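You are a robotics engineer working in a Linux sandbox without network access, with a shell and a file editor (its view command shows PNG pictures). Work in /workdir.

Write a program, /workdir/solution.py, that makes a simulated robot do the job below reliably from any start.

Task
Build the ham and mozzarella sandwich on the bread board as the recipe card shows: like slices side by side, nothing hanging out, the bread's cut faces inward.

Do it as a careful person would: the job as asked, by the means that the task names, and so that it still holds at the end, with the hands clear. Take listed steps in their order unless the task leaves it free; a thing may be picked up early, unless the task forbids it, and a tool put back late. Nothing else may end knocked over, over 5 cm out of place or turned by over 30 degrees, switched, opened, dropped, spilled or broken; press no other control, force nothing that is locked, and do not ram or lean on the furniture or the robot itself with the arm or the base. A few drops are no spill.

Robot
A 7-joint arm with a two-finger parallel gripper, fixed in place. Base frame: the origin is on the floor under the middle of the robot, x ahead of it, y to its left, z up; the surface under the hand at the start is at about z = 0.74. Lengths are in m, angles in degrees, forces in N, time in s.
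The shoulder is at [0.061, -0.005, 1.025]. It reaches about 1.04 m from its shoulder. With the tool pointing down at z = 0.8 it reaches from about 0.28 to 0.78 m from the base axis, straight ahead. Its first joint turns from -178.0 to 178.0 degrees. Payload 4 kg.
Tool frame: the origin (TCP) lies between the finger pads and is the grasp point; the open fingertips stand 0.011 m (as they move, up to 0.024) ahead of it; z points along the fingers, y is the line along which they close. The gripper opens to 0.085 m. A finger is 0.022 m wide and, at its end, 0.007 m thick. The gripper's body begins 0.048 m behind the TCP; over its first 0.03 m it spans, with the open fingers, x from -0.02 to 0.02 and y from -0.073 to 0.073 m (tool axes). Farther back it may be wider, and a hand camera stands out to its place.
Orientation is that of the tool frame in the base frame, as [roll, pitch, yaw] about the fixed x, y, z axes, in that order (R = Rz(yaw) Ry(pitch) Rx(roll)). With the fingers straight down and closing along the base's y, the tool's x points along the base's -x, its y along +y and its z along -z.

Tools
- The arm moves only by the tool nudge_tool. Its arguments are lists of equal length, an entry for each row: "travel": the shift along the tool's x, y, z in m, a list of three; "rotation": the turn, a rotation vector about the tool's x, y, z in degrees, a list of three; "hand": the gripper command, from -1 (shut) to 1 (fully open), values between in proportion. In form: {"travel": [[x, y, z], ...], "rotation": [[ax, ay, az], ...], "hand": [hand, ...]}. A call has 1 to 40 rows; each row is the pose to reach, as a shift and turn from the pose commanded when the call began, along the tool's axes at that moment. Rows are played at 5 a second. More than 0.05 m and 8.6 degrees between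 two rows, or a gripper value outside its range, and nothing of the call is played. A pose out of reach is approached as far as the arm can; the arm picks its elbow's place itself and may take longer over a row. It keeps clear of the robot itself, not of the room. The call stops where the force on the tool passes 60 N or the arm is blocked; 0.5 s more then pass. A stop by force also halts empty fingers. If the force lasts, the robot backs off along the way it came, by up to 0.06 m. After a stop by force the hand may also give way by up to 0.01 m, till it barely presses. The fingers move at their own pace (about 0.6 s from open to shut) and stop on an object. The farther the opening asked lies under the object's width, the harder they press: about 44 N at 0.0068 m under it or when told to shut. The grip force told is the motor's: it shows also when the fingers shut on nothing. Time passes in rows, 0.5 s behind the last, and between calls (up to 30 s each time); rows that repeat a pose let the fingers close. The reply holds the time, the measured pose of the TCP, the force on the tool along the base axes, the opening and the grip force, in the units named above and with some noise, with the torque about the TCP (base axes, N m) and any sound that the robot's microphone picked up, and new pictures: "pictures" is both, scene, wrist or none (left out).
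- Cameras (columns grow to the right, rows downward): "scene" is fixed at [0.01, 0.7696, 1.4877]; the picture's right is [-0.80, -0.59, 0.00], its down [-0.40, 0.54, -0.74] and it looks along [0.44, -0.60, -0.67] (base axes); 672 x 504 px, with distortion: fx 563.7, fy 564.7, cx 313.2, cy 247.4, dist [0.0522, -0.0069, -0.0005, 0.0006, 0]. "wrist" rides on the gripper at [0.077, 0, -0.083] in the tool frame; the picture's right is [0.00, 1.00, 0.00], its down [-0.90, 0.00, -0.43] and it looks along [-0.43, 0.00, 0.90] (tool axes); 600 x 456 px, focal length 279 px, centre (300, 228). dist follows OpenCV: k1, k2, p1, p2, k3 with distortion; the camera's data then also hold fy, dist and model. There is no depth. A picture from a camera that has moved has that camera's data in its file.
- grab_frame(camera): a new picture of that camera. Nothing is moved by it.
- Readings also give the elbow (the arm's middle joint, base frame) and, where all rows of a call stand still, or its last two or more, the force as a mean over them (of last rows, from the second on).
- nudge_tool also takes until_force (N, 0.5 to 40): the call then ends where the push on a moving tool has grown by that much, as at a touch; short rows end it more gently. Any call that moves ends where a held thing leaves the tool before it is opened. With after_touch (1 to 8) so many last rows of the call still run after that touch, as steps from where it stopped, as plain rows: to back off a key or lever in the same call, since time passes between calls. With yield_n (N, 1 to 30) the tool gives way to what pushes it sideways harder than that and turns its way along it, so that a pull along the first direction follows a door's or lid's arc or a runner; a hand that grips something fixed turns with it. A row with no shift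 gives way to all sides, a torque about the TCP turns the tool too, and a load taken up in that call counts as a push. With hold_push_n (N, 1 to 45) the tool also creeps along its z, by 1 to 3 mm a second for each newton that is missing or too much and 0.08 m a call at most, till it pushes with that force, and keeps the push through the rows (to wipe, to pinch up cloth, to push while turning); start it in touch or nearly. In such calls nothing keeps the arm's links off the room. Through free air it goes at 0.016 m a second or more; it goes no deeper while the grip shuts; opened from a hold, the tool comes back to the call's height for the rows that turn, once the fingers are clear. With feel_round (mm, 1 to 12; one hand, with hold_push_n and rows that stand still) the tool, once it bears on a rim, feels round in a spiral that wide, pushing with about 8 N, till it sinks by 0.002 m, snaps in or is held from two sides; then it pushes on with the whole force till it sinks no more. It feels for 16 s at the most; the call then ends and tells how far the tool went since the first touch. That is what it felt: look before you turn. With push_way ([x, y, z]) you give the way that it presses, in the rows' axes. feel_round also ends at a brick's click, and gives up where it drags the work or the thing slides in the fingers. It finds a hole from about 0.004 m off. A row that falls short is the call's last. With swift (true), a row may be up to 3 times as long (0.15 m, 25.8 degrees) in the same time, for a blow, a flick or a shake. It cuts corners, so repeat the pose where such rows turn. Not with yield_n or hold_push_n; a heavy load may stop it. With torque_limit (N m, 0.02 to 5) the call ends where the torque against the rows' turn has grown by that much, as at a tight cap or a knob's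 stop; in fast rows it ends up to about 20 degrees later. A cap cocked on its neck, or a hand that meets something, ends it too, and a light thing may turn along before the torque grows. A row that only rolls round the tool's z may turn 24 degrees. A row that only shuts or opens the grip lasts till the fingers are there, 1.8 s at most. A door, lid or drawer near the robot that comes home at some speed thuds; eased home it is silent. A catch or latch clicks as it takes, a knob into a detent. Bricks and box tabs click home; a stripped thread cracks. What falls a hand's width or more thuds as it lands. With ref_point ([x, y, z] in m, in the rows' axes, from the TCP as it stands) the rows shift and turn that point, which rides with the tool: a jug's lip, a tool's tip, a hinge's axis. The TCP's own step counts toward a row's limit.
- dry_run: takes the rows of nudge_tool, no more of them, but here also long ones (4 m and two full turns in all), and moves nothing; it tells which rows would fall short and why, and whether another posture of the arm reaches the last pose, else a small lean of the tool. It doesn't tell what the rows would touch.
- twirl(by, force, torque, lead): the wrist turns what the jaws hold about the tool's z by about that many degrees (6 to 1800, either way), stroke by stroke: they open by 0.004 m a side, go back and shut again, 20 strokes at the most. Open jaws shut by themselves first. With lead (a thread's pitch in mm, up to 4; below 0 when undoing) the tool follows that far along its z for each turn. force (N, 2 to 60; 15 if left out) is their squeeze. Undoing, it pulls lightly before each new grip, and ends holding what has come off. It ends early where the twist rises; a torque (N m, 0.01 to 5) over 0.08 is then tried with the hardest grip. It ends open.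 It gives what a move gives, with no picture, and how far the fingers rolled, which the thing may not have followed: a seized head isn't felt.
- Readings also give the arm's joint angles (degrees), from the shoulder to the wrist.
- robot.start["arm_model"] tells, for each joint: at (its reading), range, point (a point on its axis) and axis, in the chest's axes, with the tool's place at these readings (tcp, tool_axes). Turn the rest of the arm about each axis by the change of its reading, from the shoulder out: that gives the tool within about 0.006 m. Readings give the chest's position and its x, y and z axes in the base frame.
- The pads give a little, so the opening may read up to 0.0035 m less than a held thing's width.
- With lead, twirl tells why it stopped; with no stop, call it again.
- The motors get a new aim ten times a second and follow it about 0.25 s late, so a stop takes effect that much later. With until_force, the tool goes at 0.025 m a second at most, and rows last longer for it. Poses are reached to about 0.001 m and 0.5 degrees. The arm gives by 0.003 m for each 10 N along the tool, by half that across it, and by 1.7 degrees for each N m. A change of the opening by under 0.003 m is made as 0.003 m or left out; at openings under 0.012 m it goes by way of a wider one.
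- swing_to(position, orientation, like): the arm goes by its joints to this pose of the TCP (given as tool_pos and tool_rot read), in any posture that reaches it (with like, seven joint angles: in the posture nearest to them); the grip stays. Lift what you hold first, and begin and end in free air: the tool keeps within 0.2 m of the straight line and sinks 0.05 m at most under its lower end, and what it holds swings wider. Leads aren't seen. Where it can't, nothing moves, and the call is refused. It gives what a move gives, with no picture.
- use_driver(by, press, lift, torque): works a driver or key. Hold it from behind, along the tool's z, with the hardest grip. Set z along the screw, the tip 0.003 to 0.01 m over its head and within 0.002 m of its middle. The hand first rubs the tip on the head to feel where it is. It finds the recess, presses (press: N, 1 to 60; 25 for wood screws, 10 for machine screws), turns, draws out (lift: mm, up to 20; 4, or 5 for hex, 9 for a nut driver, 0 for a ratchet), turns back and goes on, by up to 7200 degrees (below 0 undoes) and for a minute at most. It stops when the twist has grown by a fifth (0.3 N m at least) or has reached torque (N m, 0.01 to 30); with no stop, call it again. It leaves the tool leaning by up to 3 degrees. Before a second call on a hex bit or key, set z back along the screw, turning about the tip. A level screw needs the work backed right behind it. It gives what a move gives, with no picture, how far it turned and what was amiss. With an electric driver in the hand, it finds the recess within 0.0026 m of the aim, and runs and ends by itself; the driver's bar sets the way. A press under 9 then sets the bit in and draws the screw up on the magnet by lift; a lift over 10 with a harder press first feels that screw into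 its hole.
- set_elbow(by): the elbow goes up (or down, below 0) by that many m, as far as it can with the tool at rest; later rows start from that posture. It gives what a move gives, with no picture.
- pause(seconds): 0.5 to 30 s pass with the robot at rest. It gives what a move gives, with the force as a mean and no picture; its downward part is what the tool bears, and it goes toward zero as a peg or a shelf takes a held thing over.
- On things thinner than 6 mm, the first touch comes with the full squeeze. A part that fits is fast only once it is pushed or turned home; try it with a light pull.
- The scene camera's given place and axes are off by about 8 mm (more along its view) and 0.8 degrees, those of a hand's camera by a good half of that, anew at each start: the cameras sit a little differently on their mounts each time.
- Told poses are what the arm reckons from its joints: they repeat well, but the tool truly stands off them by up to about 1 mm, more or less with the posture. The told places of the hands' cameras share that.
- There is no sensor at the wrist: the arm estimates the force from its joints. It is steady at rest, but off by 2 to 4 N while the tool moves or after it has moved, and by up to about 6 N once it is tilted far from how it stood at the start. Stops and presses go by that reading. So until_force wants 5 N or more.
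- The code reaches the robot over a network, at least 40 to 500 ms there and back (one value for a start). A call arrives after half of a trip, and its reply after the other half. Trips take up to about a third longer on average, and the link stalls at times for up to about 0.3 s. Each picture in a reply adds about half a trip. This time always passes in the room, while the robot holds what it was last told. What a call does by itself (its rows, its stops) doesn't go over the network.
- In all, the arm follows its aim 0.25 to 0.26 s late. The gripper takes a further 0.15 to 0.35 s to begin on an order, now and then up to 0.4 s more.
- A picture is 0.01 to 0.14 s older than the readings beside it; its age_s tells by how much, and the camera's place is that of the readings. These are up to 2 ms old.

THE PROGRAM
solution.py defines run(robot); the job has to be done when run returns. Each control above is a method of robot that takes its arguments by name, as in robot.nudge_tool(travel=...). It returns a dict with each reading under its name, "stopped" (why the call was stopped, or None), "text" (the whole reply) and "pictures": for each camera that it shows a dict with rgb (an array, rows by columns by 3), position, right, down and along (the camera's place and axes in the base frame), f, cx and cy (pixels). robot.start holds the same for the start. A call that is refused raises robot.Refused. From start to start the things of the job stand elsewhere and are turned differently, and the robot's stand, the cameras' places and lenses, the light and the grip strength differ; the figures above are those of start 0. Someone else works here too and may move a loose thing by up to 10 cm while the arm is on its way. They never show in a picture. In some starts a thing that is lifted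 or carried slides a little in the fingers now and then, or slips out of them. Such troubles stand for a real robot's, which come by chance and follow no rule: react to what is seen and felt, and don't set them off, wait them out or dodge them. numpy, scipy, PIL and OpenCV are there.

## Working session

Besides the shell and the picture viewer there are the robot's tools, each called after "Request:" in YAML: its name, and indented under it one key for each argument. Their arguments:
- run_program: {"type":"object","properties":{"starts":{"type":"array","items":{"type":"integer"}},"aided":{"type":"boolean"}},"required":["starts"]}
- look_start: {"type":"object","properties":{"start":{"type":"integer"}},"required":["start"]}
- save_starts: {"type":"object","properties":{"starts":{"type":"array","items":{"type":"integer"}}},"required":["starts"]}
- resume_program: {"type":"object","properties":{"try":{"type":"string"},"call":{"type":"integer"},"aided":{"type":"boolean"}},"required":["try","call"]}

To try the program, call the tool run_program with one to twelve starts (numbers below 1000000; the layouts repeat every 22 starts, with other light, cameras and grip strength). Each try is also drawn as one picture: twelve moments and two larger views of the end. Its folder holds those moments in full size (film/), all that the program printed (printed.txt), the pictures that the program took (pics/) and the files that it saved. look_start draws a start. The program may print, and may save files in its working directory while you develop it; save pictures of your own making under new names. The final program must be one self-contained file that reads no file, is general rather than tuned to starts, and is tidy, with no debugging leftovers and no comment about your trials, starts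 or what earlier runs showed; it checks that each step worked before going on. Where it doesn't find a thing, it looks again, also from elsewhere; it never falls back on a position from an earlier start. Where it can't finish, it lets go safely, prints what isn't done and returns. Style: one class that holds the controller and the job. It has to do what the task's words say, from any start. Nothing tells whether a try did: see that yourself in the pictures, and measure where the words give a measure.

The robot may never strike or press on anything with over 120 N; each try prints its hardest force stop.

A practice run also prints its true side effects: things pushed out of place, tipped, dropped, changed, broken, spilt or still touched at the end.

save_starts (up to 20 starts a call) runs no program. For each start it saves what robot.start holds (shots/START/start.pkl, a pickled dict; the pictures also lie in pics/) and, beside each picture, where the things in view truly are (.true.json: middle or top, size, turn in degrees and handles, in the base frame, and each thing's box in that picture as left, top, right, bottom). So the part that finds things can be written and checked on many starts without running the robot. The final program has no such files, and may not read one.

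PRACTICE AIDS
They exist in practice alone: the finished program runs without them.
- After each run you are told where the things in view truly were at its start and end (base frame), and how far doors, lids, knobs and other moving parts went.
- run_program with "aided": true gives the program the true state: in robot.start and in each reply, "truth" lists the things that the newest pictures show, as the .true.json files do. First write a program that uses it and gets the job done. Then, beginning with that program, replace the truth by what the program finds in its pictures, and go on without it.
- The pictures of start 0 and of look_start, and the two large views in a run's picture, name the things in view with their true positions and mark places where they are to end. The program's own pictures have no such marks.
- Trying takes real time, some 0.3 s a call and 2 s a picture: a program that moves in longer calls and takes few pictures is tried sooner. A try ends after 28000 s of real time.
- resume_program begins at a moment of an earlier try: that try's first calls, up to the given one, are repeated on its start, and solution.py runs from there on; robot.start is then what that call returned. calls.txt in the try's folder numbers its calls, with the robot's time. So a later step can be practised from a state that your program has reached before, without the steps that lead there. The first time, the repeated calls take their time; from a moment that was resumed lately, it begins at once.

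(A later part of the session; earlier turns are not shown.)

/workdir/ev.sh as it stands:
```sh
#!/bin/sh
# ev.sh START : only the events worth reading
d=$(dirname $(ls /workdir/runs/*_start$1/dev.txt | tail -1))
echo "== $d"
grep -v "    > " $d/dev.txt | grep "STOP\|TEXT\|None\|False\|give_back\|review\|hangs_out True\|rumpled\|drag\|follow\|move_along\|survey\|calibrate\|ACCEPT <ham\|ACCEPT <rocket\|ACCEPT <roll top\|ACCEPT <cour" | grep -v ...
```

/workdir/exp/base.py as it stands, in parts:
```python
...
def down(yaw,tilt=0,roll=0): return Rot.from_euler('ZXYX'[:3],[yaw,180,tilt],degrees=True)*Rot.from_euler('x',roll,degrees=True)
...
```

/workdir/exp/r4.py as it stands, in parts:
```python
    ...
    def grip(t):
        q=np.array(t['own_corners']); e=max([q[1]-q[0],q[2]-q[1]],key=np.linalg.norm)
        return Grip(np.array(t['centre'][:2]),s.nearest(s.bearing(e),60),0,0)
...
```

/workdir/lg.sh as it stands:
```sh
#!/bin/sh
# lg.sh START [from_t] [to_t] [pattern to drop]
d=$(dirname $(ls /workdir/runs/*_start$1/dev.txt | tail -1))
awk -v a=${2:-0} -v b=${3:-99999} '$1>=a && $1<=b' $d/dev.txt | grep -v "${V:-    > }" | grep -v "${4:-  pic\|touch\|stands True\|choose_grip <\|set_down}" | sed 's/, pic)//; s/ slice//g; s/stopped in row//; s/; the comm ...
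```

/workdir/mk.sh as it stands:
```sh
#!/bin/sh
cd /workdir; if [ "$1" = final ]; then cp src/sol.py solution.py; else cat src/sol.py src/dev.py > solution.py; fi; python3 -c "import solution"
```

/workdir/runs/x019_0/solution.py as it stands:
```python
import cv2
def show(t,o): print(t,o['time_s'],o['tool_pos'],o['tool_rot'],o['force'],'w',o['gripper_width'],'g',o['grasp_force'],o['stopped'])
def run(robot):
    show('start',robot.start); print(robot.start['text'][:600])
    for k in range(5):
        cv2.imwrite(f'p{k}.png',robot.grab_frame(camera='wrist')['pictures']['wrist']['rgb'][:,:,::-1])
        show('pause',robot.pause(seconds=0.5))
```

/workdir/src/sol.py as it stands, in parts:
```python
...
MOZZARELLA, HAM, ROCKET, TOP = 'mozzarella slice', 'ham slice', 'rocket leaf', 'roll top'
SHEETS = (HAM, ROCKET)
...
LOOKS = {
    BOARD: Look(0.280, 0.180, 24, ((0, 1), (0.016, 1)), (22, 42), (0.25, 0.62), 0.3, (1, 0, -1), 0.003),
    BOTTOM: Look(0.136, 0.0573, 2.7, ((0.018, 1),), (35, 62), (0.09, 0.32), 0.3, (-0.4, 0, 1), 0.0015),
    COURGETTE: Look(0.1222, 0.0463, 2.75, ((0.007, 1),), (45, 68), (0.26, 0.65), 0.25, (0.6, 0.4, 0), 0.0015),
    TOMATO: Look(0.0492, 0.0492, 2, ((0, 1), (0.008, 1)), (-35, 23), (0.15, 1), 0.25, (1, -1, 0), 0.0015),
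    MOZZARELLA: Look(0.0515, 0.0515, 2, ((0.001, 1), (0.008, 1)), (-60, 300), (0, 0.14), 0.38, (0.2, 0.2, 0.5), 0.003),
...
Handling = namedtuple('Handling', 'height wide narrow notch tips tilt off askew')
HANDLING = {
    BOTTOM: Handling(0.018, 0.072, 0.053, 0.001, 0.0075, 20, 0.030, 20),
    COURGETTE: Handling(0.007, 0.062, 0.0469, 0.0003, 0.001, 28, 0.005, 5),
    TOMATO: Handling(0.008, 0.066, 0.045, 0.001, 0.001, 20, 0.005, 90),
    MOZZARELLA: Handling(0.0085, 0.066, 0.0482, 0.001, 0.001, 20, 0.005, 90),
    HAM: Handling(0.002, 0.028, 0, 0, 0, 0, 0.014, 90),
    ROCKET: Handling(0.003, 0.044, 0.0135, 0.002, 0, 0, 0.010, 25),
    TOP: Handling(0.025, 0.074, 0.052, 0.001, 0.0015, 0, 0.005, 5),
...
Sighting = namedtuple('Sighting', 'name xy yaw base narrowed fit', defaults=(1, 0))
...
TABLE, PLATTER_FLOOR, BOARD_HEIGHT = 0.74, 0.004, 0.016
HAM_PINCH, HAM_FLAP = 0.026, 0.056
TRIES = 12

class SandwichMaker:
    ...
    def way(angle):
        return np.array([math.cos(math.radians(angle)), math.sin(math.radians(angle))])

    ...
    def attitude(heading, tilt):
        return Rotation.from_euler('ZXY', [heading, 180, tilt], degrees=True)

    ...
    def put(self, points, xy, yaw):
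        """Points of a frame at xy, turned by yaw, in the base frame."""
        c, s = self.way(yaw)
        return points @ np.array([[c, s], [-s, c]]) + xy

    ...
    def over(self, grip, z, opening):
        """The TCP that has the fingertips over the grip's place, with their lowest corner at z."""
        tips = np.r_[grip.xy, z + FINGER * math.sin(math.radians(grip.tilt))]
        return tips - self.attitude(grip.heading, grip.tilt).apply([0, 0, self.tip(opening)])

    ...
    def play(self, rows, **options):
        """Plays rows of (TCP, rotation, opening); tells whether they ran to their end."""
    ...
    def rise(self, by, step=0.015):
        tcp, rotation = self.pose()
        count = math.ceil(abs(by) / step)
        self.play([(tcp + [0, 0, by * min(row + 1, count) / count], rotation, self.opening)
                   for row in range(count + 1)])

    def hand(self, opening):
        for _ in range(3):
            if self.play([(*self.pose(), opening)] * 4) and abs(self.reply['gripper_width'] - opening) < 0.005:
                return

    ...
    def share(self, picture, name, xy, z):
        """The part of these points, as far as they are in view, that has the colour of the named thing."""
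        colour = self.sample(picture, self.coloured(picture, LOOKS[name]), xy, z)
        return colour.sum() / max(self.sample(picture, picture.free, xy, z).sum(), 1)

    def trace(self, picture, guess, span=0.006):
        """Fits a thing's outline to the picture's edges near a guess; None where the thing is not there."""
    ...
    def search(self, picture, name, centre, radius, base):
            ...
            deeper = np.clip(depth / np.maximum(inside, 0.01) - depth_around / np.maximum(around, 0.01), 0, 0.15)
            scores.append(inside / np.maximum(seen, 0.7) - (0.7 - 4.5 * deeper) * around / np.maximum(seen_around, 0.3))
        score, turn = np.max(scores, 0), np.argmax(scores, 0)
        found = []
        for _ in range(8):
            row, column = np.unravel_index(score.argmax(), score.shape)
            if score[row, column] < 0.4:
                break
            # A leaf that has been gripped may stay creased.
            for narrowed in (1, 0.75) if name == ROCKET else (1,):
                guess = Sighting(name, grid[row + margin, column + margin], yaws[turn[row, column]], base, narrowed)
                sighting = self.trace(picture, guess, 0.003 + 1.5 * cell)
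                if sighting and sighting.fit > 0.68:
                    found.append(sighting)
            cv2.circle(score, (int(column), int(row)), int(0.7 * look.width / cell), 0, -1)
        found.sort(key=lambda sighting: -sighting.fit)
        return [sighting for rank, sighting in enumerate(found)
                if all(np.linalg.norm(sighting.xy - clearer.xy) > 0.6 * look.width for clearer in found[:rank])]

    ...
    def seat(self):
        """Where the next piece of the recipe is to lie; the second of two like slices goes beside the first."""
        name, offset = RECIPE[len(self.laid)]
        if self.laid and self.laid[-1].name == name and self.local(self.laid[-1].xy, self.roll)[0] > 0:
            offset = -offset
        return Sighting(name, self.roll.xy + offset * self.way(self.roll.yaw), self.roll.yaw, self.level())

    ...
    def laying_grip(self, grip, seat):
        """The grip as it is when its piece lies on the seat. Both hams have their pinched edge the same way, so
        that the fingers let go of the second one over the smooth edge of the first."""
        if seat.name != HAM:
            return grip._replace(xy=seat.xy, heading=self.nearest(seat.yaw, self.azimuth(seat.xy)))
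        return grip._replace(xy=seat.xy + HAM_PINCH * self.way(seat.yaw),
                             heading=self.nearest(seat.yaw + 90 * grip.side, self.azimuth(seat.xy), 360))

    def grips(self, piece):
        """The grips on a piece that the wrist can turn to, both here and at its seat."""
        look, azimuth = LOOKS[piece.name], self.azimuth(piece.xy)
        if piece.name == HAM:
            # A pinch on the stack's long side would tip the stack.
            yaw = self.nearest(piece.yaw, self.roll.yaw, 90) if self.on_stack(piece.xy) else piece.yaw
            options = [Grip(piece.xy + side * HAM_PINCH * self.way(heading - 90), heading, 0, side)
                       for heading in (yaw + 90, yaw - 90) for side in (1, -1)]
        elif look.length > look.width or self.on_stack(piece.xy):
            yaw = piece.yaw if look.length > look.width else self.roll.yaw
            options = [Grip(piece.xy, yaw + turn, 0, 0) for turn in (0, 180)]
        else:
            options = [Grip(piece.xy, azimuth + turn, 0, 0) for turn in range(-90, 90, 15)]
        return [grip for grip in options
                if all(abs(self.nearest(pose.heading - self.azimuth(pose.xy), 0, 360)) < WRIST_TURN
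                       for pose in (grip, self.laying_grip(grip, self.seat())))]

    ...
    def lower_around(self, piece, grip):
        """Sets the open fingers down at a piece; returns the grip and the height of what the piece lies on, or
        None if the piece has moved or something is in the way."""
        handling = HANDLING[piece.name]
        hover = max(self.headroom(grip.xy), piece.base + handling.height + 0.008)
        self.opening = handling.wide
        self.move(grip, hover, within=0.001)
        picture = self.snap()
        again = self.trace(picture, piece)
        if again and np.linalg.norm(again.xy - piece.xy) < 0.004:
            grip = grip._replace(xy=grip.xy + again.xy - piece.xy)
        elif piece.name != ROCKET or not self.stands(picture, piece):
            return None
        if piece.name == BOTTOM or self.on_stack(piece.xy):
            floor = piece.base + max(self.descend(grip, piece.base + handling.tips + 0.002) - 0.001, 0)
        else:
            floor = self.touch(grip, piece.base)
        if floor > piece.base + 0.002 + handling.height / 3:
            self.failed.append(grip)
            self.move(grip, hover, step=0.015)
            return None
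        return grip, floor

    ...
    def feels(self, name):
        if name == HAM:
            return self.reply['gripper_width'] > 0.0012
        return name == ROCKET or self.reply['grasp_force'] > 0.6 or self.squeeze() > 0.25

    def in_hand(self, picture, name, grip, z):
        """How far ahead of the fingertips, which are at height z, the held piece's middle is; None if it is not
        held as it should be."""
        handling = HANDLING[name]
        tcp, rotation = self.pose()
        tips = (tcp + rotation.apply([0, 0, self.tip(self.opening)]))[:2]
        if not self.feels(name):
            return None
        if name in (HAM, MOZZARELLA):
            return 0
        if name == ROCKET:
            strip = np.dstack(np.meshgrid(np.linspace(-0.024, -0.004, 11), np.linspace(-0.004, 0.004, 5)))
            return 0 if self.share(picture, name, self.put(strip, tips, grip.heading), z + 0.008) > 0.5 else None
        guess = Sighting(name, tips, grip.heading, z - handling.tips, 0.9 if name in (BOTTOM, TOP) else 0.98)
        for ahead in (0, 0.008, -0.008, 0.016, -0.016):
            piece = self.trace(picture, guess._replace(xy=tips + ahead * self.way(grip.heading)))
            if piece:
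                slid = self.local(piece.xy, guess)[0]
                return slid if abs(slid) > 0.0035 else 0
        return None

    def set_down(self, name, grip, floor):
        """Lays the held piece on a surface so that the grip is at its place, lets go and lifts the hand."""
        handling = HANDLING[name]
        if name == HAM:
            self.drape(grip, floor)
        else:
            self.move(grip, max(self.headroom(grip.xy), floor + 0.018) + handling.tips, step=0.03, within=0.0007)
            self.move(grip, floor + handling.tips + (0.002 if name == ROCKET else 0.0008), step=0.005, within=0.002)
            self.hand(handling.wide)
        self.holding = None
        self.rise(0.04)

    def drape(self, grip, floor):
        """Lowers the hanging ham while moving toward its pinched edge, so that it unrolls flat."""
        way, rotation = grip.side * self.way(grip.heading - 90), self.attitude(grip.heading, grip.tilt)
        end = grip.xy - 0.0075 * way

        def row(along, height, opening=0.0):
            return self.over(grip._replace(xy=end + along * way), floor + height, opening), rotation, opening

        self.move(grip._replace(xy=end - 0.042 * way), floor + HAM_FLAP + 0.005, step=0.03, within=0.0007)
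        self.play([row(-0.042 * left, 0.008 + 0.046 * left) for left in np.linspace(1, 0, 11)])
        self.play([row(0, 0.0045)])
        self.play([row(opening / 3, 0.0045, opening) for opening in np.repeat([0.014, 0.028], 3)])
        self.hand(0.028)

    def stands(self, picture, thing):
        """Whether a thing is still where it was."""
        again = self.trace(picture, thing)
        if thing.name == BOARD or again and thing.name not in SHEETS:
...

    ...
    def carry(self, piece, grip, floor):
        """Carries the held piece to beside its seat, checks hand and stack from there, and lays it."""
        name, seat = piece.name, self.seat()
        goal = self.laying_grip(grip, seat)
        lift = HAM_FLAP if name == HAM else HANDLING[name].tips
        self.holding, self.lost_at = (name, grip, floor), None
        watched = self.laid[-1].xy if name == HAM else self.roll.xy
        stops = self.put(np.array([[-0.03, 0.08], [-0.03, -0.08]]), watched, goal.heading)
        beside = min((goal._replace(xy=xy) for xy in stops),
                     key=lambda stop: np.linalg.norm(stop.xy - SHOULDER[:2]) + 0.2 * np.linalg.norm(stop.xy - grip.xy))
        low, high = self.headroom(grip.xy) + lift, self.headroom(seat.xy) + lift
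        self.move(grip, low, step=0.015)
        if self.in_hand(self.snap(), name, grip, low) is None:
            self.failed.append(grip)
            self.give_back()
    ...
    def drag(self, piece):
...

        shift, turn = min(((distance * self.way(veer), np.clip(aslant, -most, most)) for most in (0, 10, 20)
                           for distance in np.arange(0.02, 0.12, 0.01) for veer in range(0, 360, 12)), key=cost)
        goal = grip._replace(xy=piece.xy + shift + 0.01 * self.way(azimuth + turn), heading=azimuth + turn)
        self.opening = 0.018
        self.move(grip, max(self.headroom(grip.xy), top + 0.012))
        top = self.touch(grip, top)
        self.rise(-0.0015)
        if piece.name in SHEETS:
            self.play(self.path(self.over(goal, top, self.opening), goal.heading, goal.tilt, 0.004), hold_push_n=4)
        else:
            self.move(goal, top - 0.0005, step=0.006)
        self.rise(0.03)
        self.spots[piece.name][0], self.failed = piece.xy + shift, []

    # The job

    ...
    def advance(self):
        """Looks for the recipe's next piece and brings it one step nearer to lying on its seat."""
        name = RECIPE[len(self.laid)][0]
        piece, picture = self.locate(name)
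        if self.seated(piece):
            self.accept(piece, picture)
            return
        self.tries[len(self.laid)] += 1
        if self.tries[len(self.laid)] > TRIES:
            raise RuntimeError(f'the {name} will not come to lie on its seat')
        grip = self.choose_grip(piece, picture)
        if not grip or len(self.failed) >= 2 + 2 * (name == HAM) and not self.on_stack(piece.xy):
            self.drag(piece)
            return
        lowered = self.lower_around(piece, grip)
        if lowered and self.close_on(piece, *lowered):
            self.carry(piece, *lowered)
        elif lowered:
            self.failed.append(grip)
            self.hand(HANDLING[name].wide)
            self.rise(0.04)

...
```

View /workdir/my/c.png

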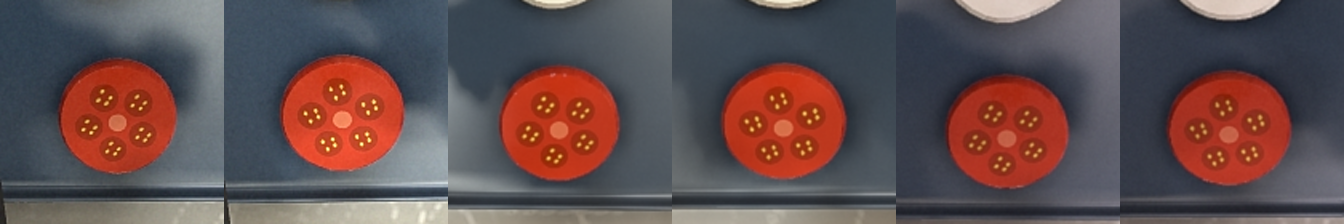

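```bash
cd /workdir; cp src/sol.py src/sol_035.py
python3 - <<'E'
s=open('src/sol.py').read()
def rep(a,b,n=1):
    global s
    assert s.count(a)==n,(a,s.count(a)); s=s.replace(a,b)
rep("TOMATO: Handling(0.008, 0.066, 0.045,","TOMATO: Handling(0.008, 0.066, 0.047,")
rep("ROCKET: Handling(0.003, 0.044, 0.0135, 0.002, 0, 0, 0.010, 25)","ROCKET: Handling(0.003, 0.028, 0, 0, 0, 0, 0.014, 35)")
rep("HAM_PINCH, HAM_FLAP = 0.026, 0.056\n","# A sheet is pinched this far in from its end, and then hangs this far down.\nPINCH, FLAP = 0.010, 0.056\n")
rep("""            # A leaf that has been gripped may stay creased.
            for narrowed in (1, 0.75) if name == ROCKET else (1,):
                guess = Sighting(name, grid[row + margin, column + margin], yaws[turn[row, column]], base, narrowed)
                sighting = self.trace(picture, guess, 0.003 + 1.5 * cell)
                if sighting and sighting.fit > 0.68:
                    found.append(sighting)
""","""            guess = Sighting(name, grid[row + margin, column + margin], yaws[turn[row, column]], base)
            sighting = self.trace(picture, guess, 0.003 + 1.5 * cell)
            if sighting and sighting.fit > 0.68:
                found.append(sighting)
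""")
rep("""        \"\"\"The grip as it is when its piece lies on the seat. Both hams have their pinched edge the same way, so
        that the fingers let go of the second one over the smooth edge of the first.\"\"\"
        if seat.name != HAM:""","""        \"\"\"The grip as it is when its piece lies on the seat. Like sheets have their pinched end the same way, so
        that the fingers let go of the second one over the smooth end of the first.\"\"\"
        if seat.name not in SHEETS:""")
rep("seat.xy + HAM_PINCH * self.way(seat.yaw)","seat.xy + (LOOKS[seat.name].length / 2 - PINCH) * self.way(seat.yaw)")
rep("        if piece.name == HAM:\n            # A pinch on","        if piece.name in SHEETS:\n            # A pinch on")
rep("side * HAM_PINCH * self.way(heading - 90)","side * (look.length / 2 - PINCH) * self.way(heading - 90)")
rep("elif piece.name != ROCKET or not self.stands(picture, piece):","elif again or piece.name not in SHEETS or not self.stands(picture, piece):")
rep("""        handling = HANDLING[piece.name]
        narrow = handling.narrow - handling.notch * bool(self.failed)
        if piece.name == HAM:
            self.rise(-0.0025)
            self.hand(0)
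            return self.feels(HAM)
        if piece.name == ROCKET:
            # One smooth stroke along the floor arches the leaf, and it holds itself between the pads.
            self.play([(self.over(grip, floor - 0.0003, narrow), self.attitude(grip.heading, grip.tilt), narrow)] * 2)
            return True
""","""        if piece.name in SHEETS:
            # One finger presses on the sheet and rucks its end up against the other.
            self.rise(-0.0025)
            self.hand(0)
            return self.feels(piece.name)
        handling = HANDLING[piece.name]
        narrow = handling.narrow - handling.notch * bool(self.failed)
""")
rep("""        if name == HAM:
            return self.reply['gripper_width'] > 0.0012
        return name == ROCKET or self.reply""","""        if name in SHEETS:
            return self.reply['gripper_width'] > 0.0012
        return self.reply""")
rep("""        if name in (HAM, MOZZARELLA):
            return 0
        if name == ROCKET:
            strip = np.dstack(np.meshgrid(np.linspace(-0.024, -0.004, 11), np.linspace(-0.004, 0.004, 5)))
            return 0 if self.share(picture, name, self.put(strip, tips, grip.heading), z + 0.008) > 0.5 else None
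""","""        if name in SHEETS or name == MOZZARELLA:
            return 0
""")
rep("        if name == HAM:\n            self.drape","        if name in SHEETS:\n            self.drape")
rep("floor + handling.tips + (0.002 if name == ROCKET else 0.0008)","floor + handling.tips + 0.0008")
rep("Lowers the hanging ham while moving toward its pinched edge","Lowers a hanging sheet while moving toward its pinched end")
rep("floor + HAM_FLAP + 0.005","floor + FLAP + 0.005")
rep("lift = HAM_FLAP if name == HAM else","lift = FLAP if name in SHEETS else",2)
rep("self.laid[-1].xy if name == HAM else","self.laid[-1].xy if name in SHEETS else")
rep("2 + 2 * (name == HAM)","2 + 2 * (name in SHEETS)")
open('src/sol.py','w').write(s)
E
grep -n "HAM\b\|ROCKET\|narrowed" src/sol.py; ./mk.sh; awk 'length>120' src/sol.py
```

```text
16:MOZZARELLA, HAM, ROCKET, TOP = 'mozzarella slice', 'ham slice', 'rocket leaf', 'roll top'
17:SHEETS = (HAM, ROCKET)
21:          (HAM, 0.031), (HAM, 0.031), (ROCKET, 0.032), (ROCKET, 0.032), (TOP, 0))
31:    HAM: Look(0.0725, 0.0623, 6, ((0.0015, 1),), (-25, 14), (0.15, 0.66), 0.3, (0.7, -1.2, 0.5), 0.003),
32:    ROCKET: Look(0.0682, 0.0368, 2.1, ((0.0015, 1),), (76, 140), (0.15, 0.95), 0.08, (-0.6, 1.1, -0.5), 0.003),
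45:    HAM: Handling(0.002, 0.028, 0, 0, 0, 0, 0.014, 90),
46:    ROCKET: Handling(0.003, 0.028, 0, 0, 0, 0, 0.014, 35),
51:Sighting = namedtuple('Sighting', 'name xy yaw base narrowed fit', defaults=(1, 0))
313:        shape, outward = self.outline(look._replace(width=look.width * guess.narrowed))
471:        marks = [(name, xy) for name in (TOMATO, MOZZARELLA, HAM, ROCKET) for xy in self.spots[name][:2]]
519:            for name in (TOMATO, MOZZARELLA, HAM, ROCKET):
521:            self.survey([TOMATO, MOZZARELLA, HAM, ROCKET])
806:        if self.laid and self.laid[-1].name == piece.name and piece.name != HAM and not self.stack_stands(picture):
```

Request:
run_program:
  starts: [18,19,15,12,1,4]
  aided: true

```text
start 18: the program ran to its end; ended at 509 s after 354 calls; force stops 0; side effects: none; picture: runs/041_start18/film.png
truly, at the start (base frame, m): roll bottom middle [0.465, 0.509, 0.753], turned -88.0 degrees; courgette slice middle [0.635, 0.516, 0.747], turned -88.0 degrees; tomato slice middle [0.436, -0.033, 0.748], turned -36.0 degrees; tomato slice middle [0.443, -0.14, 0.748], turned 14.0 degrees; mozzarella slice middle [0.507, -0.028, 0.749]; mozzarella slice middle [0.515, -0.136, 0.749]; ham slice middle [0.585, -0.023, 0.745], its own corners [[0.556, 0.007, 0.745], [0.56, -0.056, 0.745], [0.615, -0.053, 0.745], [0.611, 0.012, 0.745]], 100% lying open; ham slice middle [0.592, -0.13, 0.745], its own corners [[0.562, -0.1, 0.745], [0.567, -0.164, 0.745], [0.622, -0.16, 0.745], [0.618, -0.096, 0.745]], 100% lying open; rocket leaf middle [0.655, -0.018, 0.745], its own corners [[0.641, 0.005, 0.745], [0.644, -0.043, 0.745], [0.67, -0.042, 0.745], [0.667, 0.008, 0.745]], 100% lying open; rocket leaf middle [0.662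, -0.126, 0.745], its own corners [[0.647, -0.102, 0.746], [0.651, -0.151, 0.746], [0.676, -0.149, 0.746], [0.674, -0.1, 0.746]], 100% lying open; roll top middle [0.55, 0.513, 0.756], turned -88.0 degrees; bread board middle [0.554, 0.214, 0.748], turned 178.0 degrees; blue platter middle [0.552, -0.079, 0.745], turned -86.0 degrees
truly, at the end (base frame, m): roll bottom middle [0.556, 0.214, 0.765], turned 178.0 degrees; courgette slice middle [0.556, 0.212, 0.778], turned 178.0 degrees; tomato slice middle [0.527, 0.214, 0.785], turned 32.0 degrees; ham slice middle [0.585, 0.209, 0.797], its own corners [[0.552, 0.185, 0.793], [0.612, 0.18, 0.793], [0.618, 0.233, 0.794], [0.557, 0.239, 0.793]], 96% lying open; ham slice middle [0.522, 0.218, 0.798], its own corners [[0.556, 0.242, 0.796], [0.494, 0.247, 0.794], [0.489, 0.193, 0.797], [0.551, 0.188, 0.794]], 100% lying open; roll top middle [0.556, 0.214, 0.816], turned 178.0 degrees; bread board middle [0.554, 0.214, 0.748], turned 178.0 degrees; blue platter middle [0.552, -0.079, 0.745], turned -86.0 degrees; blue platter middle [0.57, 0.514, 0.745], turned -88.0 degrees
The sandwich is built.

start 19: the program ran to its end; ended at 587 s after 402 calls; force stops 0; side effects: none; picture: runs/041_start19/film.png
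truly, at the start (base frame, m): roll bottom middle [0.491, 0.585, 0.753], turned -98.0 degrees; courgette slice middle [0.659, 0.56, 0.747], turned -98.0 degrees; tomato slice middle [0.519, -0.017, 0.748], turned -37.0 degrees; tomato slice middle [0.525, -0.125, 0.748], turned 13.0 degrees; mozzarella slice middle [0.591, -0.012, 0.749]; mozzarella slice middle [0.598, -0.12, 0.749]; ham slice middle [0.669, -0.008, 0.745], its own corners [[0.639, 0.022, 0.745], [0.643, -0.042, 0.745], [0.698, -0.039, 0.745], [0.695, 0.026, 0.745]], 100% lying open; ham slice middle [0.675, -0.116, 0.745], its own corners [[0.645, -0.085, 0.745], [0.649, -0.149, 0.745], [0.704, -0.146, 0.745], [0.701, -0.082, 0.745]], 100% lying open; rocket leaf middle [0.739, -0.004, 0.745], its own corners [[0.724, 0.019, 0.745], [0.727, -0.029, 0.745], [0.753, -0.028, 0.745], [0.75, 0.021, 0.745]], 100% lying open; rocket leaf middle [0.745, -0.112, 0.745], its own corners [[0.73, -0.088, 0.746], [0.733, -0.137, 0.746], [0.759, -0.135, 0.746], [0.757, -0.086, 0.746]], 100% lying open; roll top middle [0.575, 0.572, 0.756], turned -98.0 degrees; bread board middle [0.555, 0.245, 0.748], turned -84.0 degrees; blue platter middle [0.635, -0.064, 0.745], turned -87.0 degrees
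truly, at the end (base frame, m): roll bottom middle [0.555, 0.245, 0.765], turned -84.0 degrees; courgette slice middle [0.555, 0.244, 0.778], turned -84.0 degrees; ham slice middle [0.558, 0.207, 0.797], its own corners [[0.528, 0.236, 0.796], [0.534, 0.175, 0.79], [0.588, 0.178, 0.794], [0.583, 0.241, 0.796]], 100% lying open; ham slice middle [0.551, 0.277, 0.797], its own corners [[0.522, 0.306, 0.792], [0.526, 0.245, 0.795], [0.58, 0.248, 0.796], [0.576, 0.31, 0.793]], 99% lying open; roll top middle [0.555, 0.244, 0.815], turned -84.0 degrees; bread board middle [0.555, 0.245, 0.748], turned -84.0 degrees; blue platter middle [0.635, -0.064, 0.745], turned -87.0 degrees
The sandwich is built.

start 15: the program ran to its end; ended at 561 s after 378 calls; force stops 0; side effects: none; picture: runs/041_start15/film.png
truly, at the start (base frame, m): roll bottom middle [0.474, 0.444, 0.753], turned -86.0 degrees; courgette slice middle [0.644, 0.455, 0.747], turned -86.0 degrees; tomato slice middle [0.452, -0.162, 0.748], turned -36.0 degrees; tomato slice middle [0.46, -0.27, 0.748], turned 14.0 degrees; mozzarella slice middle [0.524, -0.156, 0.749]; mozzarella slice middle [0.533, -0.264, 0.749]; ham slice middle [0.602, -0.151, 0.745], its own corners [[0.572, -0.121, 0.745], [0.577, -0.185, 0.745], [0.632, -0.181, 0.745], [0.627, -0.116, 0.745]], 100% lying open; ham slice middle [0.61, -0.258, 0.745], its own corners [[0.579, -0.228, 0.745], [0.585, -0.292, 0.745], [0.64, -0.288, 0.745], [0.635, -0.224, 0.745]], 100% lying open; rocket leaf middle [0.671, -0.145, 0.745], its own corners [[0.657, -0.122, 0.745], [0.661, -0.171, 0.745], [0.686, -0.169, 0.745], [0.683, -0.12, 0.745]], 100% lying open; rocket leaf middle [0.68, -0.253, 0.745],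 its own corners [[0.665, -0.229, 0.746], [0.669, -0.278, 0.746], [0.694, -0.276, 0.746], [0.691, -0.227, 0.746]], 100% lying open; roll top middle [0.559, 0.45, 0.756], turned -86.0 degrees; bread board middle [0.523, 0.117, 0.748], turned -173.0 degrees; blue platter middle [0.569, -0.207, 0.745], turned -86.0 degrees
truly, at the end (base frame, m): roll bottom middle [0.523, 0.117, 0.765], turned -173.0 degrees; courgette slice middle [0.521, 0.117, 0.778], turned -173.0 degrees; ham slice middle [0.554, 0.123, 0.797], its own corners [[0.582, 0.153, 0.793], [0.521, 0.147, 0.796], [0.526, 0.093, 0.793], [0.585, 0.099, 0.789]], 99% lying open; ham slice middle [0.49, 0.114, 0.798], its own corners [[0.518, 0.145, 0.795], [0.456, 0.138, 0.794], [0.461, 0.084, 0.796], [0.524, 0.09, 0.796]], 100% lying open; roll top middle [0.523, 0.119, 0.815], turned -173.0 degrees; bread board middle [0.523, 0.117, 0.748], turned -173.0 degrees; blue platter middle [0.569, -0.207, 0.745], turned -86.0 degrees; recipe card middle [0.886, 0.224, 0.873], turned -95.0 degrees; blue platter middle [0.579, 0.451, 0.745], turned -86.0 degrees
The sandwich is built.

start 12: the program ran to its end; ended at 574 s after 362 calls; force stops 0; side effects: none; picture: runs/041_start12/film.png
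truly, at the start (base frame, m): roll bottom middle [0.369, 0.488, 0.753], turned -90.0 degrees; courgette slice middle [0.539, 0.488, 0.747], turned -90.0 degrees; tomato slice middle [0.426, -0.1, 0.748], turned -37.0 degrees; tomato slice middle [0.431, -0.208, 0.748], turned 13.0 degrees; mozzarella slice middle [0.498, -0.096, 0.749]; mozzarella slice middle [0.503, -0.205, 0.749]; ham slice middle [0.576, -0.093, 0.745], its own corners [[0.547, -0.062, 0.745], [0.55, -0.126, 0.745], [0.605, -0.124, 0.745], [0.602, -0.059, 0.745]], 100% lying open; ham slice middle [0.58, -0.201, 0.745], its own corners [[0.551, -0.17, 0.745], [0.554, -0.234, 0.745], [0.609, -0.232, 0.745], [0.607, -0.167, 0.745]], 100% lying open; rocket leaf middle [0.646, -0.09, 0.745], its own corners [[0.632, -0.066, 0.745], [0.634, -0.115, 0.745], [0.66, -0.114, 0.745], [0.658, -0.065, 0.745]], 100% lying open; rocket leaf middle [0.65, -0.198, 0.745], its own corners [[0.636, -0.174, 0.746], [0.639, -0.223, 0.746], [0.664, -0.222, 0.746], [0.662, -0.173, 0.746]], 100% lying open; roll top middle [0.454, 0.488, 0.756], turned -90.0 degrees; bread board middle [0.505, 0.148, 0.748], turned 172.0 degrees; blue platter middle [0.541, -0.149, 0.745], turned -87.0 degrees
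truly, at the end (base frame, m): roll bottom middle [0.505, 0.147, 0.765], turned 172.0 degrees; courgette slice middle [0.504, 0.146, 0.778], turned 172.0 degrees; tomato slice middle [0.476, 0.15, 0.785], turned -75.0 degrees; tomato slice middle [0.532, 0.143, 0.785], turned 35.0 degrees; mozzarella slice middle [0.532, 0.141, 0.794]; ham slice middle [0.47, 0.149, 0.797], its own corners [[0.505, 0.171, 0.797], [0.445, 0.179, 0.792], [0.437, 0.127, 0.788], [0.497, 0.116, 0.797]], 99% lying open; ham slice middle [0.538, 0.144, 0.798], its own corners [[0.503, 0.121, 0.796], [0.565, 0.113, 0.795], [0.573, 0.167, 0.793], [0.511, 0.175, 0.792]], 100% lying open; roll top middle [0.502, 0.147, 0.815], turned 170.0 degrees; bread board middle [0.505, 0.148, 0.748], turned 172.0 degrees; recipe card middle [0.829, 0.232, 0.873], turned -94.0 degrees; blue platter middle [0.541, -0.149, 0.745], turned -87.0 degrees; blue platter middle [0.474, 0.488, 0.745], turned -90.0 degrees
The sandwich is built.

start 1: the program ran to its end; ended at 746 s after 455 calls; force stops 0; side effects: none; picture: runs/041_start1/film.png
truly, at the start (base frame, m): roll bottom middle [0.453, 0.498, 0.753], turned -69.0 degrees; courgette slice middle [0.611, 0.558, 0.747], turned -69.0 degrees; tomato slice middle [0.449, -0.052, 0.748], turned -52.0 degrees; tomato slice middle [0.426, -0.158, 0.748], turned -2.0 degrees; mozzarella slice middle [0.519, -0.067, 0.749]; mozzarella slice middle [0.497, -0.173, 0.749]; ham slice middle [0.595, -0.083, 0.745], its own corners [[0.575, -0.046, 0.745], [0.562, -0.109, 0.745], [0.616, -0.12, 0.745], [0.63, -0.057, 0.745]], 100% lying open; ham slice middle [0.573, -0.189, 0.745], its own corners [[0.552, -0.151, 0.745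], [0.54, -0.214, 0.745], [0.593, -0.225, 0.745], [0.607, -0.163, 0.745]], 100% lying open; rocket leaf middle [0.664, -0.098, 0.745], its own corners [[0.656, -0.071, 0.745], [0.646, -0.119, 0.745], [0.672, -0.124, 0.745], [0.682, -0.076, 0.745]], 100% lying open; rocket leaf middle [0.642, -0.203, 0.745], its own corners [[0.634, -0.176, 0.746], [0.624, -0.224, 0.746], [0.649, -0.229, 0.746], [0.66, -0.182, 0.746]], 100% lying open; roll top middle [0.532, 0.528, 0.756], turned -69.0 degrees; bread board middle [0.575, 0.195, 0.748], turned -95.0 degrees
truly, at the end (base frame, m): roll bottom middle [0.575, 0.194, 0.765], turned -95.0 degrees; courgette slice middle [0.575, 0.192, 0.778], turned -95.0 degrees; ham slice middle [0.582, 0.223, 0.797], its own corners [[0.605, 0.189, 0.794], [0.611, 0.25, 0.791], [0.559, 0.257, 0.793], [0.551, 0.196, 0.796]], 99% lying open; ham slice middle [0.57, 0.158, 0.797], its own corners [[0.546, 0.192, 0.794], [0.541, 0.13, 0.79], [0.595, 0.124, 0.794], [0.601, 0.187, 0.795]], 100% lying open; roll top middle [0.575, 0.194, 0.815], turned -95.0 degrees; bread board middle [0.575, 0.195, 0.748], turned -95.0 degrees; blue platter middle [0.548, -0.128, 0.745], turned -102.0 degrees; recipe card middle [0.877, 0.247, 0.873], turned -86.0 degrees
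The sandwich is built.

start 4: the program ran to its end; ended at 620 s after 432 calls; force stops 0; side effects: none; picture: runs/041_start4/film.png
truly, at the start (base frame, m): roll bottom middle [0.524, 0.534, 0.753], turned -91.0 degrees; courgette slice middle [0.694, 0.532, 0.747], turned -91.0 degrees; tomato slice middle [0.537, -0.037, 0.748], turned -41.0 degrees; tomato slice middle [0.535, -0.145, 0.748], turned 9.0 degrees; mozzarella slice middle [0.61, -0.038, 0.749]; mozzarella slice middle [0.608, -0.146, 0.749]; ham slice middle [0.687, -0.04, 0.745], its own corners [[0.661, -0.007, 0.745], [0.659, -0.071, 0.745], [0.715, -0.073, 0.745], [0.716, -0.008, 0.745]], 100% lying open; ham slice middle [0.685, -0.148, 0.745], its own corners [[0.658, -0.115, 0.745], [0.657, -0.179, 0.745], [0.712, -0.18, 0.745], [0.714, -0.116, 0.745]], 100% lying open; rocket leaf middle [0.757, -0.041, 0.745], its own corners [[0.745, -0.017, 0.745], [0.744, -0.065, 0.745], [0.77, -0.066, 0.745], [0.771, -0.017, 0.745]], 100% lying open; rocket leaf middle [0.755, -0.149, 0.745], its own corners [[0.742, -0.124, 0.746], [0.742, -0.173, 0.746], [0.767, -0.174, 0.746], [0.769, -0.125, 0.746]], 100% lying open; roll top middle [0.609, 0.533, 0.756], turned -91.0 degrees; bread board middle [0.659, 0.214, 0.748], turned 32.0 degrees; blue platter middle [0.649, -0.093, 0.745], turned -91.0 degrees
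truly, at the end (base frame, m): roll bottom middle [0.659, 0.215, 0.765], turned -148.0 degrees; courgette slice middle [0.657, 0.214, 0.778], turned -148.0 degrees; tomato slice middle [0.683, 0.23, 0.785], turned -4.0 degrees; tomato slice middle [0.634, 0.199, 0.785], turned 59.0 degrees; ham slice middle [0.632, 0.194, 0.798], its own corners [[0.62, 0.154, 0.794], [0.672, 0.188, 0.793], [0.644, 0.234, 0.796], [0.591, 0.201, 0.793]], 100% lying open; ham slice middle [0.688, 0.23, 0.797], its own corners [[0.677, 0.19, 0.795], [0.728, 0.225, 0.793], [0.7, 0.269, 0.793], [0.647, 0.236, 0.794]], 100% lying open; roll top middle [0.659, 0.214, 0.815], turned -148.0 degrees; bread board middle [0.659, 0.214, 0.748], turned 32.0 degrees; blue platter middle [0.649, -0.093, 0.745], turned -91.0 degrees
The sandwich is built.
```

```bash
cd /workdir; for s in 18 19 15 12 1 4; do ./ev.sh $s | grep -v "calibrate\|ACC cour"; done
```

```text
== /workdir/runs/041_start18
 165.9 STOP hand<close_on<advance 4: left the tool [.4368, -.0329, .7658] [1.4, 2.1, -1.0] .0476 1.4
 335.9 ACC ham fit .96 true-[-1. -2.9] yaw 1 z .798 op 1.0
 377.8 ACC ham fit .84 true-[-1.3 2.6] yaw -2 z .799 op 1.0
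 419.1 ACC rocket leaf fit .85 true-[-3.1 0. ] yaw -3 z .804 op 1.0
 462.1 ACC rocket leaf fit .96 true-[-1.1 -.4] yaw -8 z .803 op 1.0
 502.9 ACC roll top fit .86 true-[-.2 .9] yaw 0 z .816 tilt 2
== /workdir/runs/041_start19
 122.0 lower_around None w .0624 g .1 F -.5
 184.3 STOP hand<close_on<advance 4: left the tool [.5199, -.0167, .7656] [.4, -.1, 1.2] .0481 1.4
 225.2 STOP hand<close_on<advance 4: left the tool [.5257, -.1254, .7664] [-1.6, 2.2, -.1] .0571 1.4
 244.5 STOP move<set_down<carry 5: left the tool [.5588, .2158, .8036] [.0, 1.5, 2.1] .0477 1.1
 374.2 ACC ham fit .85 true-[1.7 .7] yaw -3 z .798 op 1.0
 412.2 ACC ham fit .88 true-[-5.6 1.5] yaw -3 z .798 op 1.0
 451.2 ACC rocket leaf fit 1.00 true-[ 2.4 -2.5] yaw 10 z .804 op 1.0
 490.7 ACC rocket leaf fit .97 true-[ 3.1 -1.4] yaw 3 z .804 op 1.0
 494.4 drag > (<roll top [.576 .5713] yaw 82 base .7439 fit 1.00 | true-[.6 1. ] yaw -0 z .756 tilt 0>)
 531.6 STOP move<carry<advance 4: left the tool [.4965, .5549, .7973] [-.9, .1, .0] .0565 .7
 535.4 in_hand None w .0521 g .0 z .7784 true-[-.1 -.3] yaw -0 z .756 tilt 0
 535.4 give_back > ()
 579.7 ACC roll top fit .86 true-[-.5 .4] yaw -0 z .815 tilt 1
== /workdir/runs/041_start15
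 107.2 STOP move<set_down<carry 6: left the tool [.5227, .1175, .7848] [1.4, .4, 3.6] .0539 2.3
 354.5 ACC ham fit .89 true-[1.2 1.1] yaw -4 z .798 op 1.0
 398.2 ACC ham fit .83 true-[-1.3 .9] yaw -1 z .800 op 1.0
 442.3 ACC rocket leaf fit .96 true-[3.3 1.7] yaw -8 z .803 op 1.0
 486.4 ACC rocket leaf fit 1.00 true-[-2.5 -.8] yaw -7 z .804 op 1.0
 509.9 STOP move<carry<advance 10: left the tool [.5448, .327, .7999] [-.2, .0, .2] .0522 .1
 517.4 in_hand None w .0522 g .1 z .8220 true-[ 83.5 152.5] yaw 33 z .760 tilt 4
 517.4 give_back > ()
 553.8 ACC roll top fit .95 true-[1. .9] yaw 0 z .815 tilt 2
== /workdir/runs/041_start12
 184.0 STOP hand<close_on<advance 4: left the tool [.4254, -.0999, .7666] [-1.0, -.2, .6] .0472 .9
 381.3 ACC ham fit .82 true-[-1.4 1.5] yaw 0 z .798 op 1.0
 426.7 ACC ham fit .80 true-[-4.5 -2.6] yaw -0 z .799 op 1.0
 475.9 ACC rocket leaf fit .89 true-[ 5.6 -5.5] yaw 40 z .804 op 1.0
 523.2 ACC rocket leaf fit 1.00 true-[-.5 -2.2] yaw -6 z .803 op 1.0
 566.8 ACC roll top fit .88 true-[ 1.6 -.4] yaw -2 z .815 tilt 1
== /workdir/runs/041_start1
 123.2 drag > (<courgette [.6116 .5581] yaw 111 base .7433 fit 1.00 | true-[.1 .6] yaw 0 z .747 tilt 0>)
 143.2 drag > (<courgette [.6242 .5456] yaw 103 base .7433 fit 1.00 | true-[.4 .1] yaw 0 z .747 tilt 0>)
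 231.7 STOP move<carry<advance 4: left the tool [.4495, -.0532, .7985] [1.1, -.1, -2.3] .0476 .1
 236.2 in_hand None w .0468 g .1 z .7773 true-[-.4 .2] yaw 0 z .748 tilt 0
 236.2 give_back > ()
 260.0 STOP move<carry<advance 4: left the tool [.4503, -.0539, .7986] [-1.4, -.3, -1.1] .046 .2
 264.5 in_hand None w .046 g .1 z .7773 true-[-1. 1.] yaw 0 z .748 tilt 0
 264.5 give_back > ()
 271.2 drag > (<tomato [ .4498 -.0543] yaw -0 base .7433 fit 1.00 | true-[-.8 1.3] yaw 0 z .748 tilt 0>)
 348.0 STOP hand<close_on<advance 4: left the tool [.4264, -.1593, .7652] [.4, -.6, -2.5] .0564 .0
 523.6 ACC ham fit .96 true-[-1. -3.8] yaw -1 z .798 op 1.0
 566.6 lies_rumpled True w .0852 g .0 F -.8
 566.6 ACC ham fit .00 true-[-3.7 1.6] yaw -1 z .799 op 1.0
 619.6 ACC rocket leaf fit .99 true-[ 1.1 -4.5] yaw -0 z .803 op 1.0
 662.3 ACC rocket leaf fit 1.00 true-[-.6 .8] yaw -4 z .803 op 1.0
 684.7 STOP move<carry<advance 4: left the tool [.5312, .5283, .7972] [.0, -.6, .9] .052 .0
 689.2 in_hand None w .052 g .0 z .7778 true-[-.9 1.5] yaw 0 z .756 tilt 0
 689.2 give_back > ()
 737.9 ACC roll top fit .90 true-[.5 .7] yaw -0 z .815 tilt 2
== /workdir/runs/041_start4
 113.7 drag > (<courgette [.6949 .5311] yaw 89 base .7444 fit 1.00 | true-[.9 .9] yaw -0 z .747 tilt 0>)
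 331.9 close_on False w .0 g 33.5 F 3.1
 379.8 ACC ham fit .92 true-[ .1 -2.2] yaw 2 z .798 op 1.0
 393.4 close_on False w .0 g 34.0 F 5.2
 438.5 lies_rumpled True w .0853 g .2 F -.8
 438.5 ACC ham fit .00 true-[-3.1 -2. ] yaw 1 z .800 op 1.0
 454.0 close_on False w .0 g 40.5 F 3.1
 498.9 ACC rocket leaf fit 1.00 true-[ 5.2 -.1] yaw -2 z .803 op 1.0
 539.2 ACC rocket leaf fit 1.00 true-[-.5 .5] yaw -7 z .803 op 1.0
 542.7 drag > (<roll top [.6104 .5319] yaw 90 base .7444 fit 1.00 | true-[1.1 1.4] yaw -1 z .756 tilt 0>)
 560.4 drag > (<roll top [.5775 .5082] yaw 90 base .7444 fit 1.00 | true-[.8 .5] yaw -1 z .756 tilt 0>)
 612.5 ACC roll top fit .96 true-[-.5 .3] yaw -1 z .815 tilt 2
```

```bash
cd /workdir; for d in runs/041_* runs/035_* runs/03[01]_*; do echo -n "${d#runs/}: "; awk '/ACCEPT <rocket/{n++} n>=2' $d/dev.txt | grep "close_on True\|in_hand" | sed 's/  */ /g' | awk '{if($2=="close_on"||$3=="True") printf "C%.1f/%s ",$5*1000,$7; else {t=""; for(i=1;i<=NF;i++){if($i=="z"){if(a=="")a=$(i+1); else b=$(i+1)}; if($i=="tilt")t=$(i+1)}; printf "%s/%.1f/%+.0f/t%s ",($3=="None"?"LOST":"h"),$7,(b-a)*1000,t; a=""}}'; echo; done; V=zzz ./lg.sh 15 489 518 "  pic"
```

```text
041_start1: C53.2/2.3 LOST/0.0/-22/t0 C52.0/2.5 h/2.3/+11/t0 h/1.8/+12/t0 
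041_start12: C52.8/1.7 h/1.1/+10/t0 h/2.4/+11/t0 
041_start15: C52.8/1.9 h/1.8/+11/t0 LOST/0.1/-62/t4 C52.8/1.5 h/1.7/+10/t4 h/1.2/+9/t4 
041_start18: C52.4/2.0 h/2.3/+10/t1 h/2.0/+9/t0 
041_start19: C53.1/2.2 LOST/0.0/-22/t0 C52.5/2.1 h/2.4/+11/t0 h/2.6/+11/t0 
041_start4: C52.8/1.8 h/1.3/+9/t0 h/1.5/+10/t0 
035_start13: C52.9/1.9 h/1.6/+9/t1 h/1.9/+10/t1 
035_start15: C52.8/2.3 h/2.0/+10/t1 h/2.0/+10/t0 
035_start17: C53.1/1.7 h/1.8/+12/t1 LOST/0.0/-66/t0 C53.1/1.7 h/1.3/+10/t0 h/1.9/+9/t0 
035_start18: C52.9/2.7 h/1.8/+10/t1 h/2.1/+10/t1 
035_start19: 
035_start20: C51.2/3.1 h/2.8/+10/t0 h/2.7/+11/t1 
035_start21: C52.8/2.2 h/1.3/+11/t0 h/1.4/+11/t0 
035_start6: C52.9/2.3 h/1.9/+12/t1 h/1.9/+11/t0 
030_start1: 
030_start11: C51.8/2.4 h/2.5/+9/t1 h/2.3/+11/t1 
030_start14: C53.2/2.1 h/1.9/+11/t0 h/2.2/+10/t0 
030_start16: C52.0/1.8 h/1.7/+11/t0 h/1.8/+10/t0 
030_start5: C53.1/1.8 h/1.9/+10/t1 h/2.0/+10/t0 
030_start7: C50.8/2.9 h/2.2/+11/t0 h/2.9/+12/t0 
031_start10: C53.1/2.1 h/1.7/+10/t0 h/1.6/+11/t0 
031_start12: C52.8/1.6 h/1.6/+9/t0 h/2.2/+9/t0 
031_start13: 
031_start15: 
031_start3: C53.3/2.3 h/1.4/+11/t0 h/1.6/+10/t0 
031_start6: 
031_start8: C52.9/2.0 h/1.8/+11/t0 h/1.6/+10/t0 
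031_start9: C50.8/3.9 h/3.3/+9/t0 h/3.2/+10/t1 
 490.1 > move<view<locate 11 miss [ .8 -.1 -.2] F -1.9 cmd 85.0 w 85.1 g .0
 490.1 locate (<roll top [.559 .4496] yaw 94 base .7440 fit 1.00 | true-[ .4 -0. ] yaw 0 z .756 tilt 0> w .0851 g .0 F -1.9
 490.1 choose_grip <G [.559 .4496] h 94 t 0 s 0> w .0851 g .0 F -1.9
 492.9 > move<lower_around<advance 8 miss [.7 .1 .2] F -.7 cmd 74.0 w 73.8 g .1
 495.6 > descend<touch<lower_around 8 miss [-.9 .1 .1] F .5 cmd 74.0 w 73.8 g .0
 496.7 > move<touch<lower_around 2 miss [-.3 -.7 .4] F 1.3 cmd 74.0 w 73.8 g .0
 497.8 > touch<lower_around<advance 2 miss [ .9 -.1 1.8] F 4.1 cmd 74.0 w 74.5 g 1.5
 498.9 > rise<touch<lower_around 2 miss [-.1 .8 -1.5] F 3.8 cmd 74.0 w 73.8 g .5
 498.9 touch .7441 w .0738 g .5 F 3.8
 498.9 lower_around (<G [.5584 .4502] h 94 t 0 s 0>, .7441) w .0738 g .5 F 3.8
 500.0 > move<close_on<advance 2 miss [-.4 -1. -1.1] F -1.7 cmd 74.0 w 73.8 g .0
 501.1 > move<close_on<advance 2 miss [0. .6 .1] F -.1 cmd 74.0 w 73.8 g .0
 503.1 > hand<close_on<advance 4 miss [.1 0. .2] F -.1 cmd 52.0 w 52.8 g 2.0
 505.5 squeeze 1.8667 w .0528 g 1.9 F .1
 505.5 close_on True w .0528 g 1.9 F .1
 506.9 > move<carry<advance 4 miss [-.3 .2 -.3] F .1 cmd 52.0 w 52.8 g 1.8
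 506.9 in_hand 0 w .0528 g 1.8 z .7785 true-[-1.5 .2] yaw -1 z .789 tilt 0
 509.9 > move<carry<advance 13 miss [ 4.2 40. 1.1] F .2 cmd 52.0 w 52.2 g .1
 509.9 STOP move<carry<advance 10: left the tool [.5448, .327, .7999] [-.2, .0, .2] .0522 .1
 511.4 > move<carry<advance 4 miss [-.1 -.4 .2] F -.2 cmd 52.0 w 52.2 g .1
 512.9 > move<carry<advance 4 miss [-.4 .7 -.4] F -.1 cmd 52.0 w 52.2 g .1
 514.7 > move<carry<advance 5 miss [-.3 -.5 .7] F -.8 cmd 52.0 w 52.2 g .0
 517.4 squeeze .0333 w .0522 g .1 F -1.0
 517.4 in_hand None w .0522 g .1 z .8220 true-[ 83.5 152.5] yaw 33 z .760 tilt 4
 517.4 give_back > ()
```

```bash
cd /workdir; python3 - <<'E'
import glob,cv2,json,numpy as np
rows=[]
for d in sorted(glob.glob('runs/041_*')):
    L=[json.loads(l) for l in open(d+'/log.jsonl')]
    k=[l['k'] for l in L if 'rocket' in l['tag']][-1]; e=L[-1]['k']
    rows.append(np.vstack([cv2.resize(cv2.imread(f'{d}/w{j:03d}.png')[60:330,165:435],None,fx=.85,fy=.85,interpolation=cv2.INTER_AREA) for j in (k,e)]))
    cv2.putText(rows[-1],d[9:],(2,14),0,.5,(0,255,255),1)
cv2.imwrite('my/c.png',np.hstack(rows))
E
```

```text
(no output)
```

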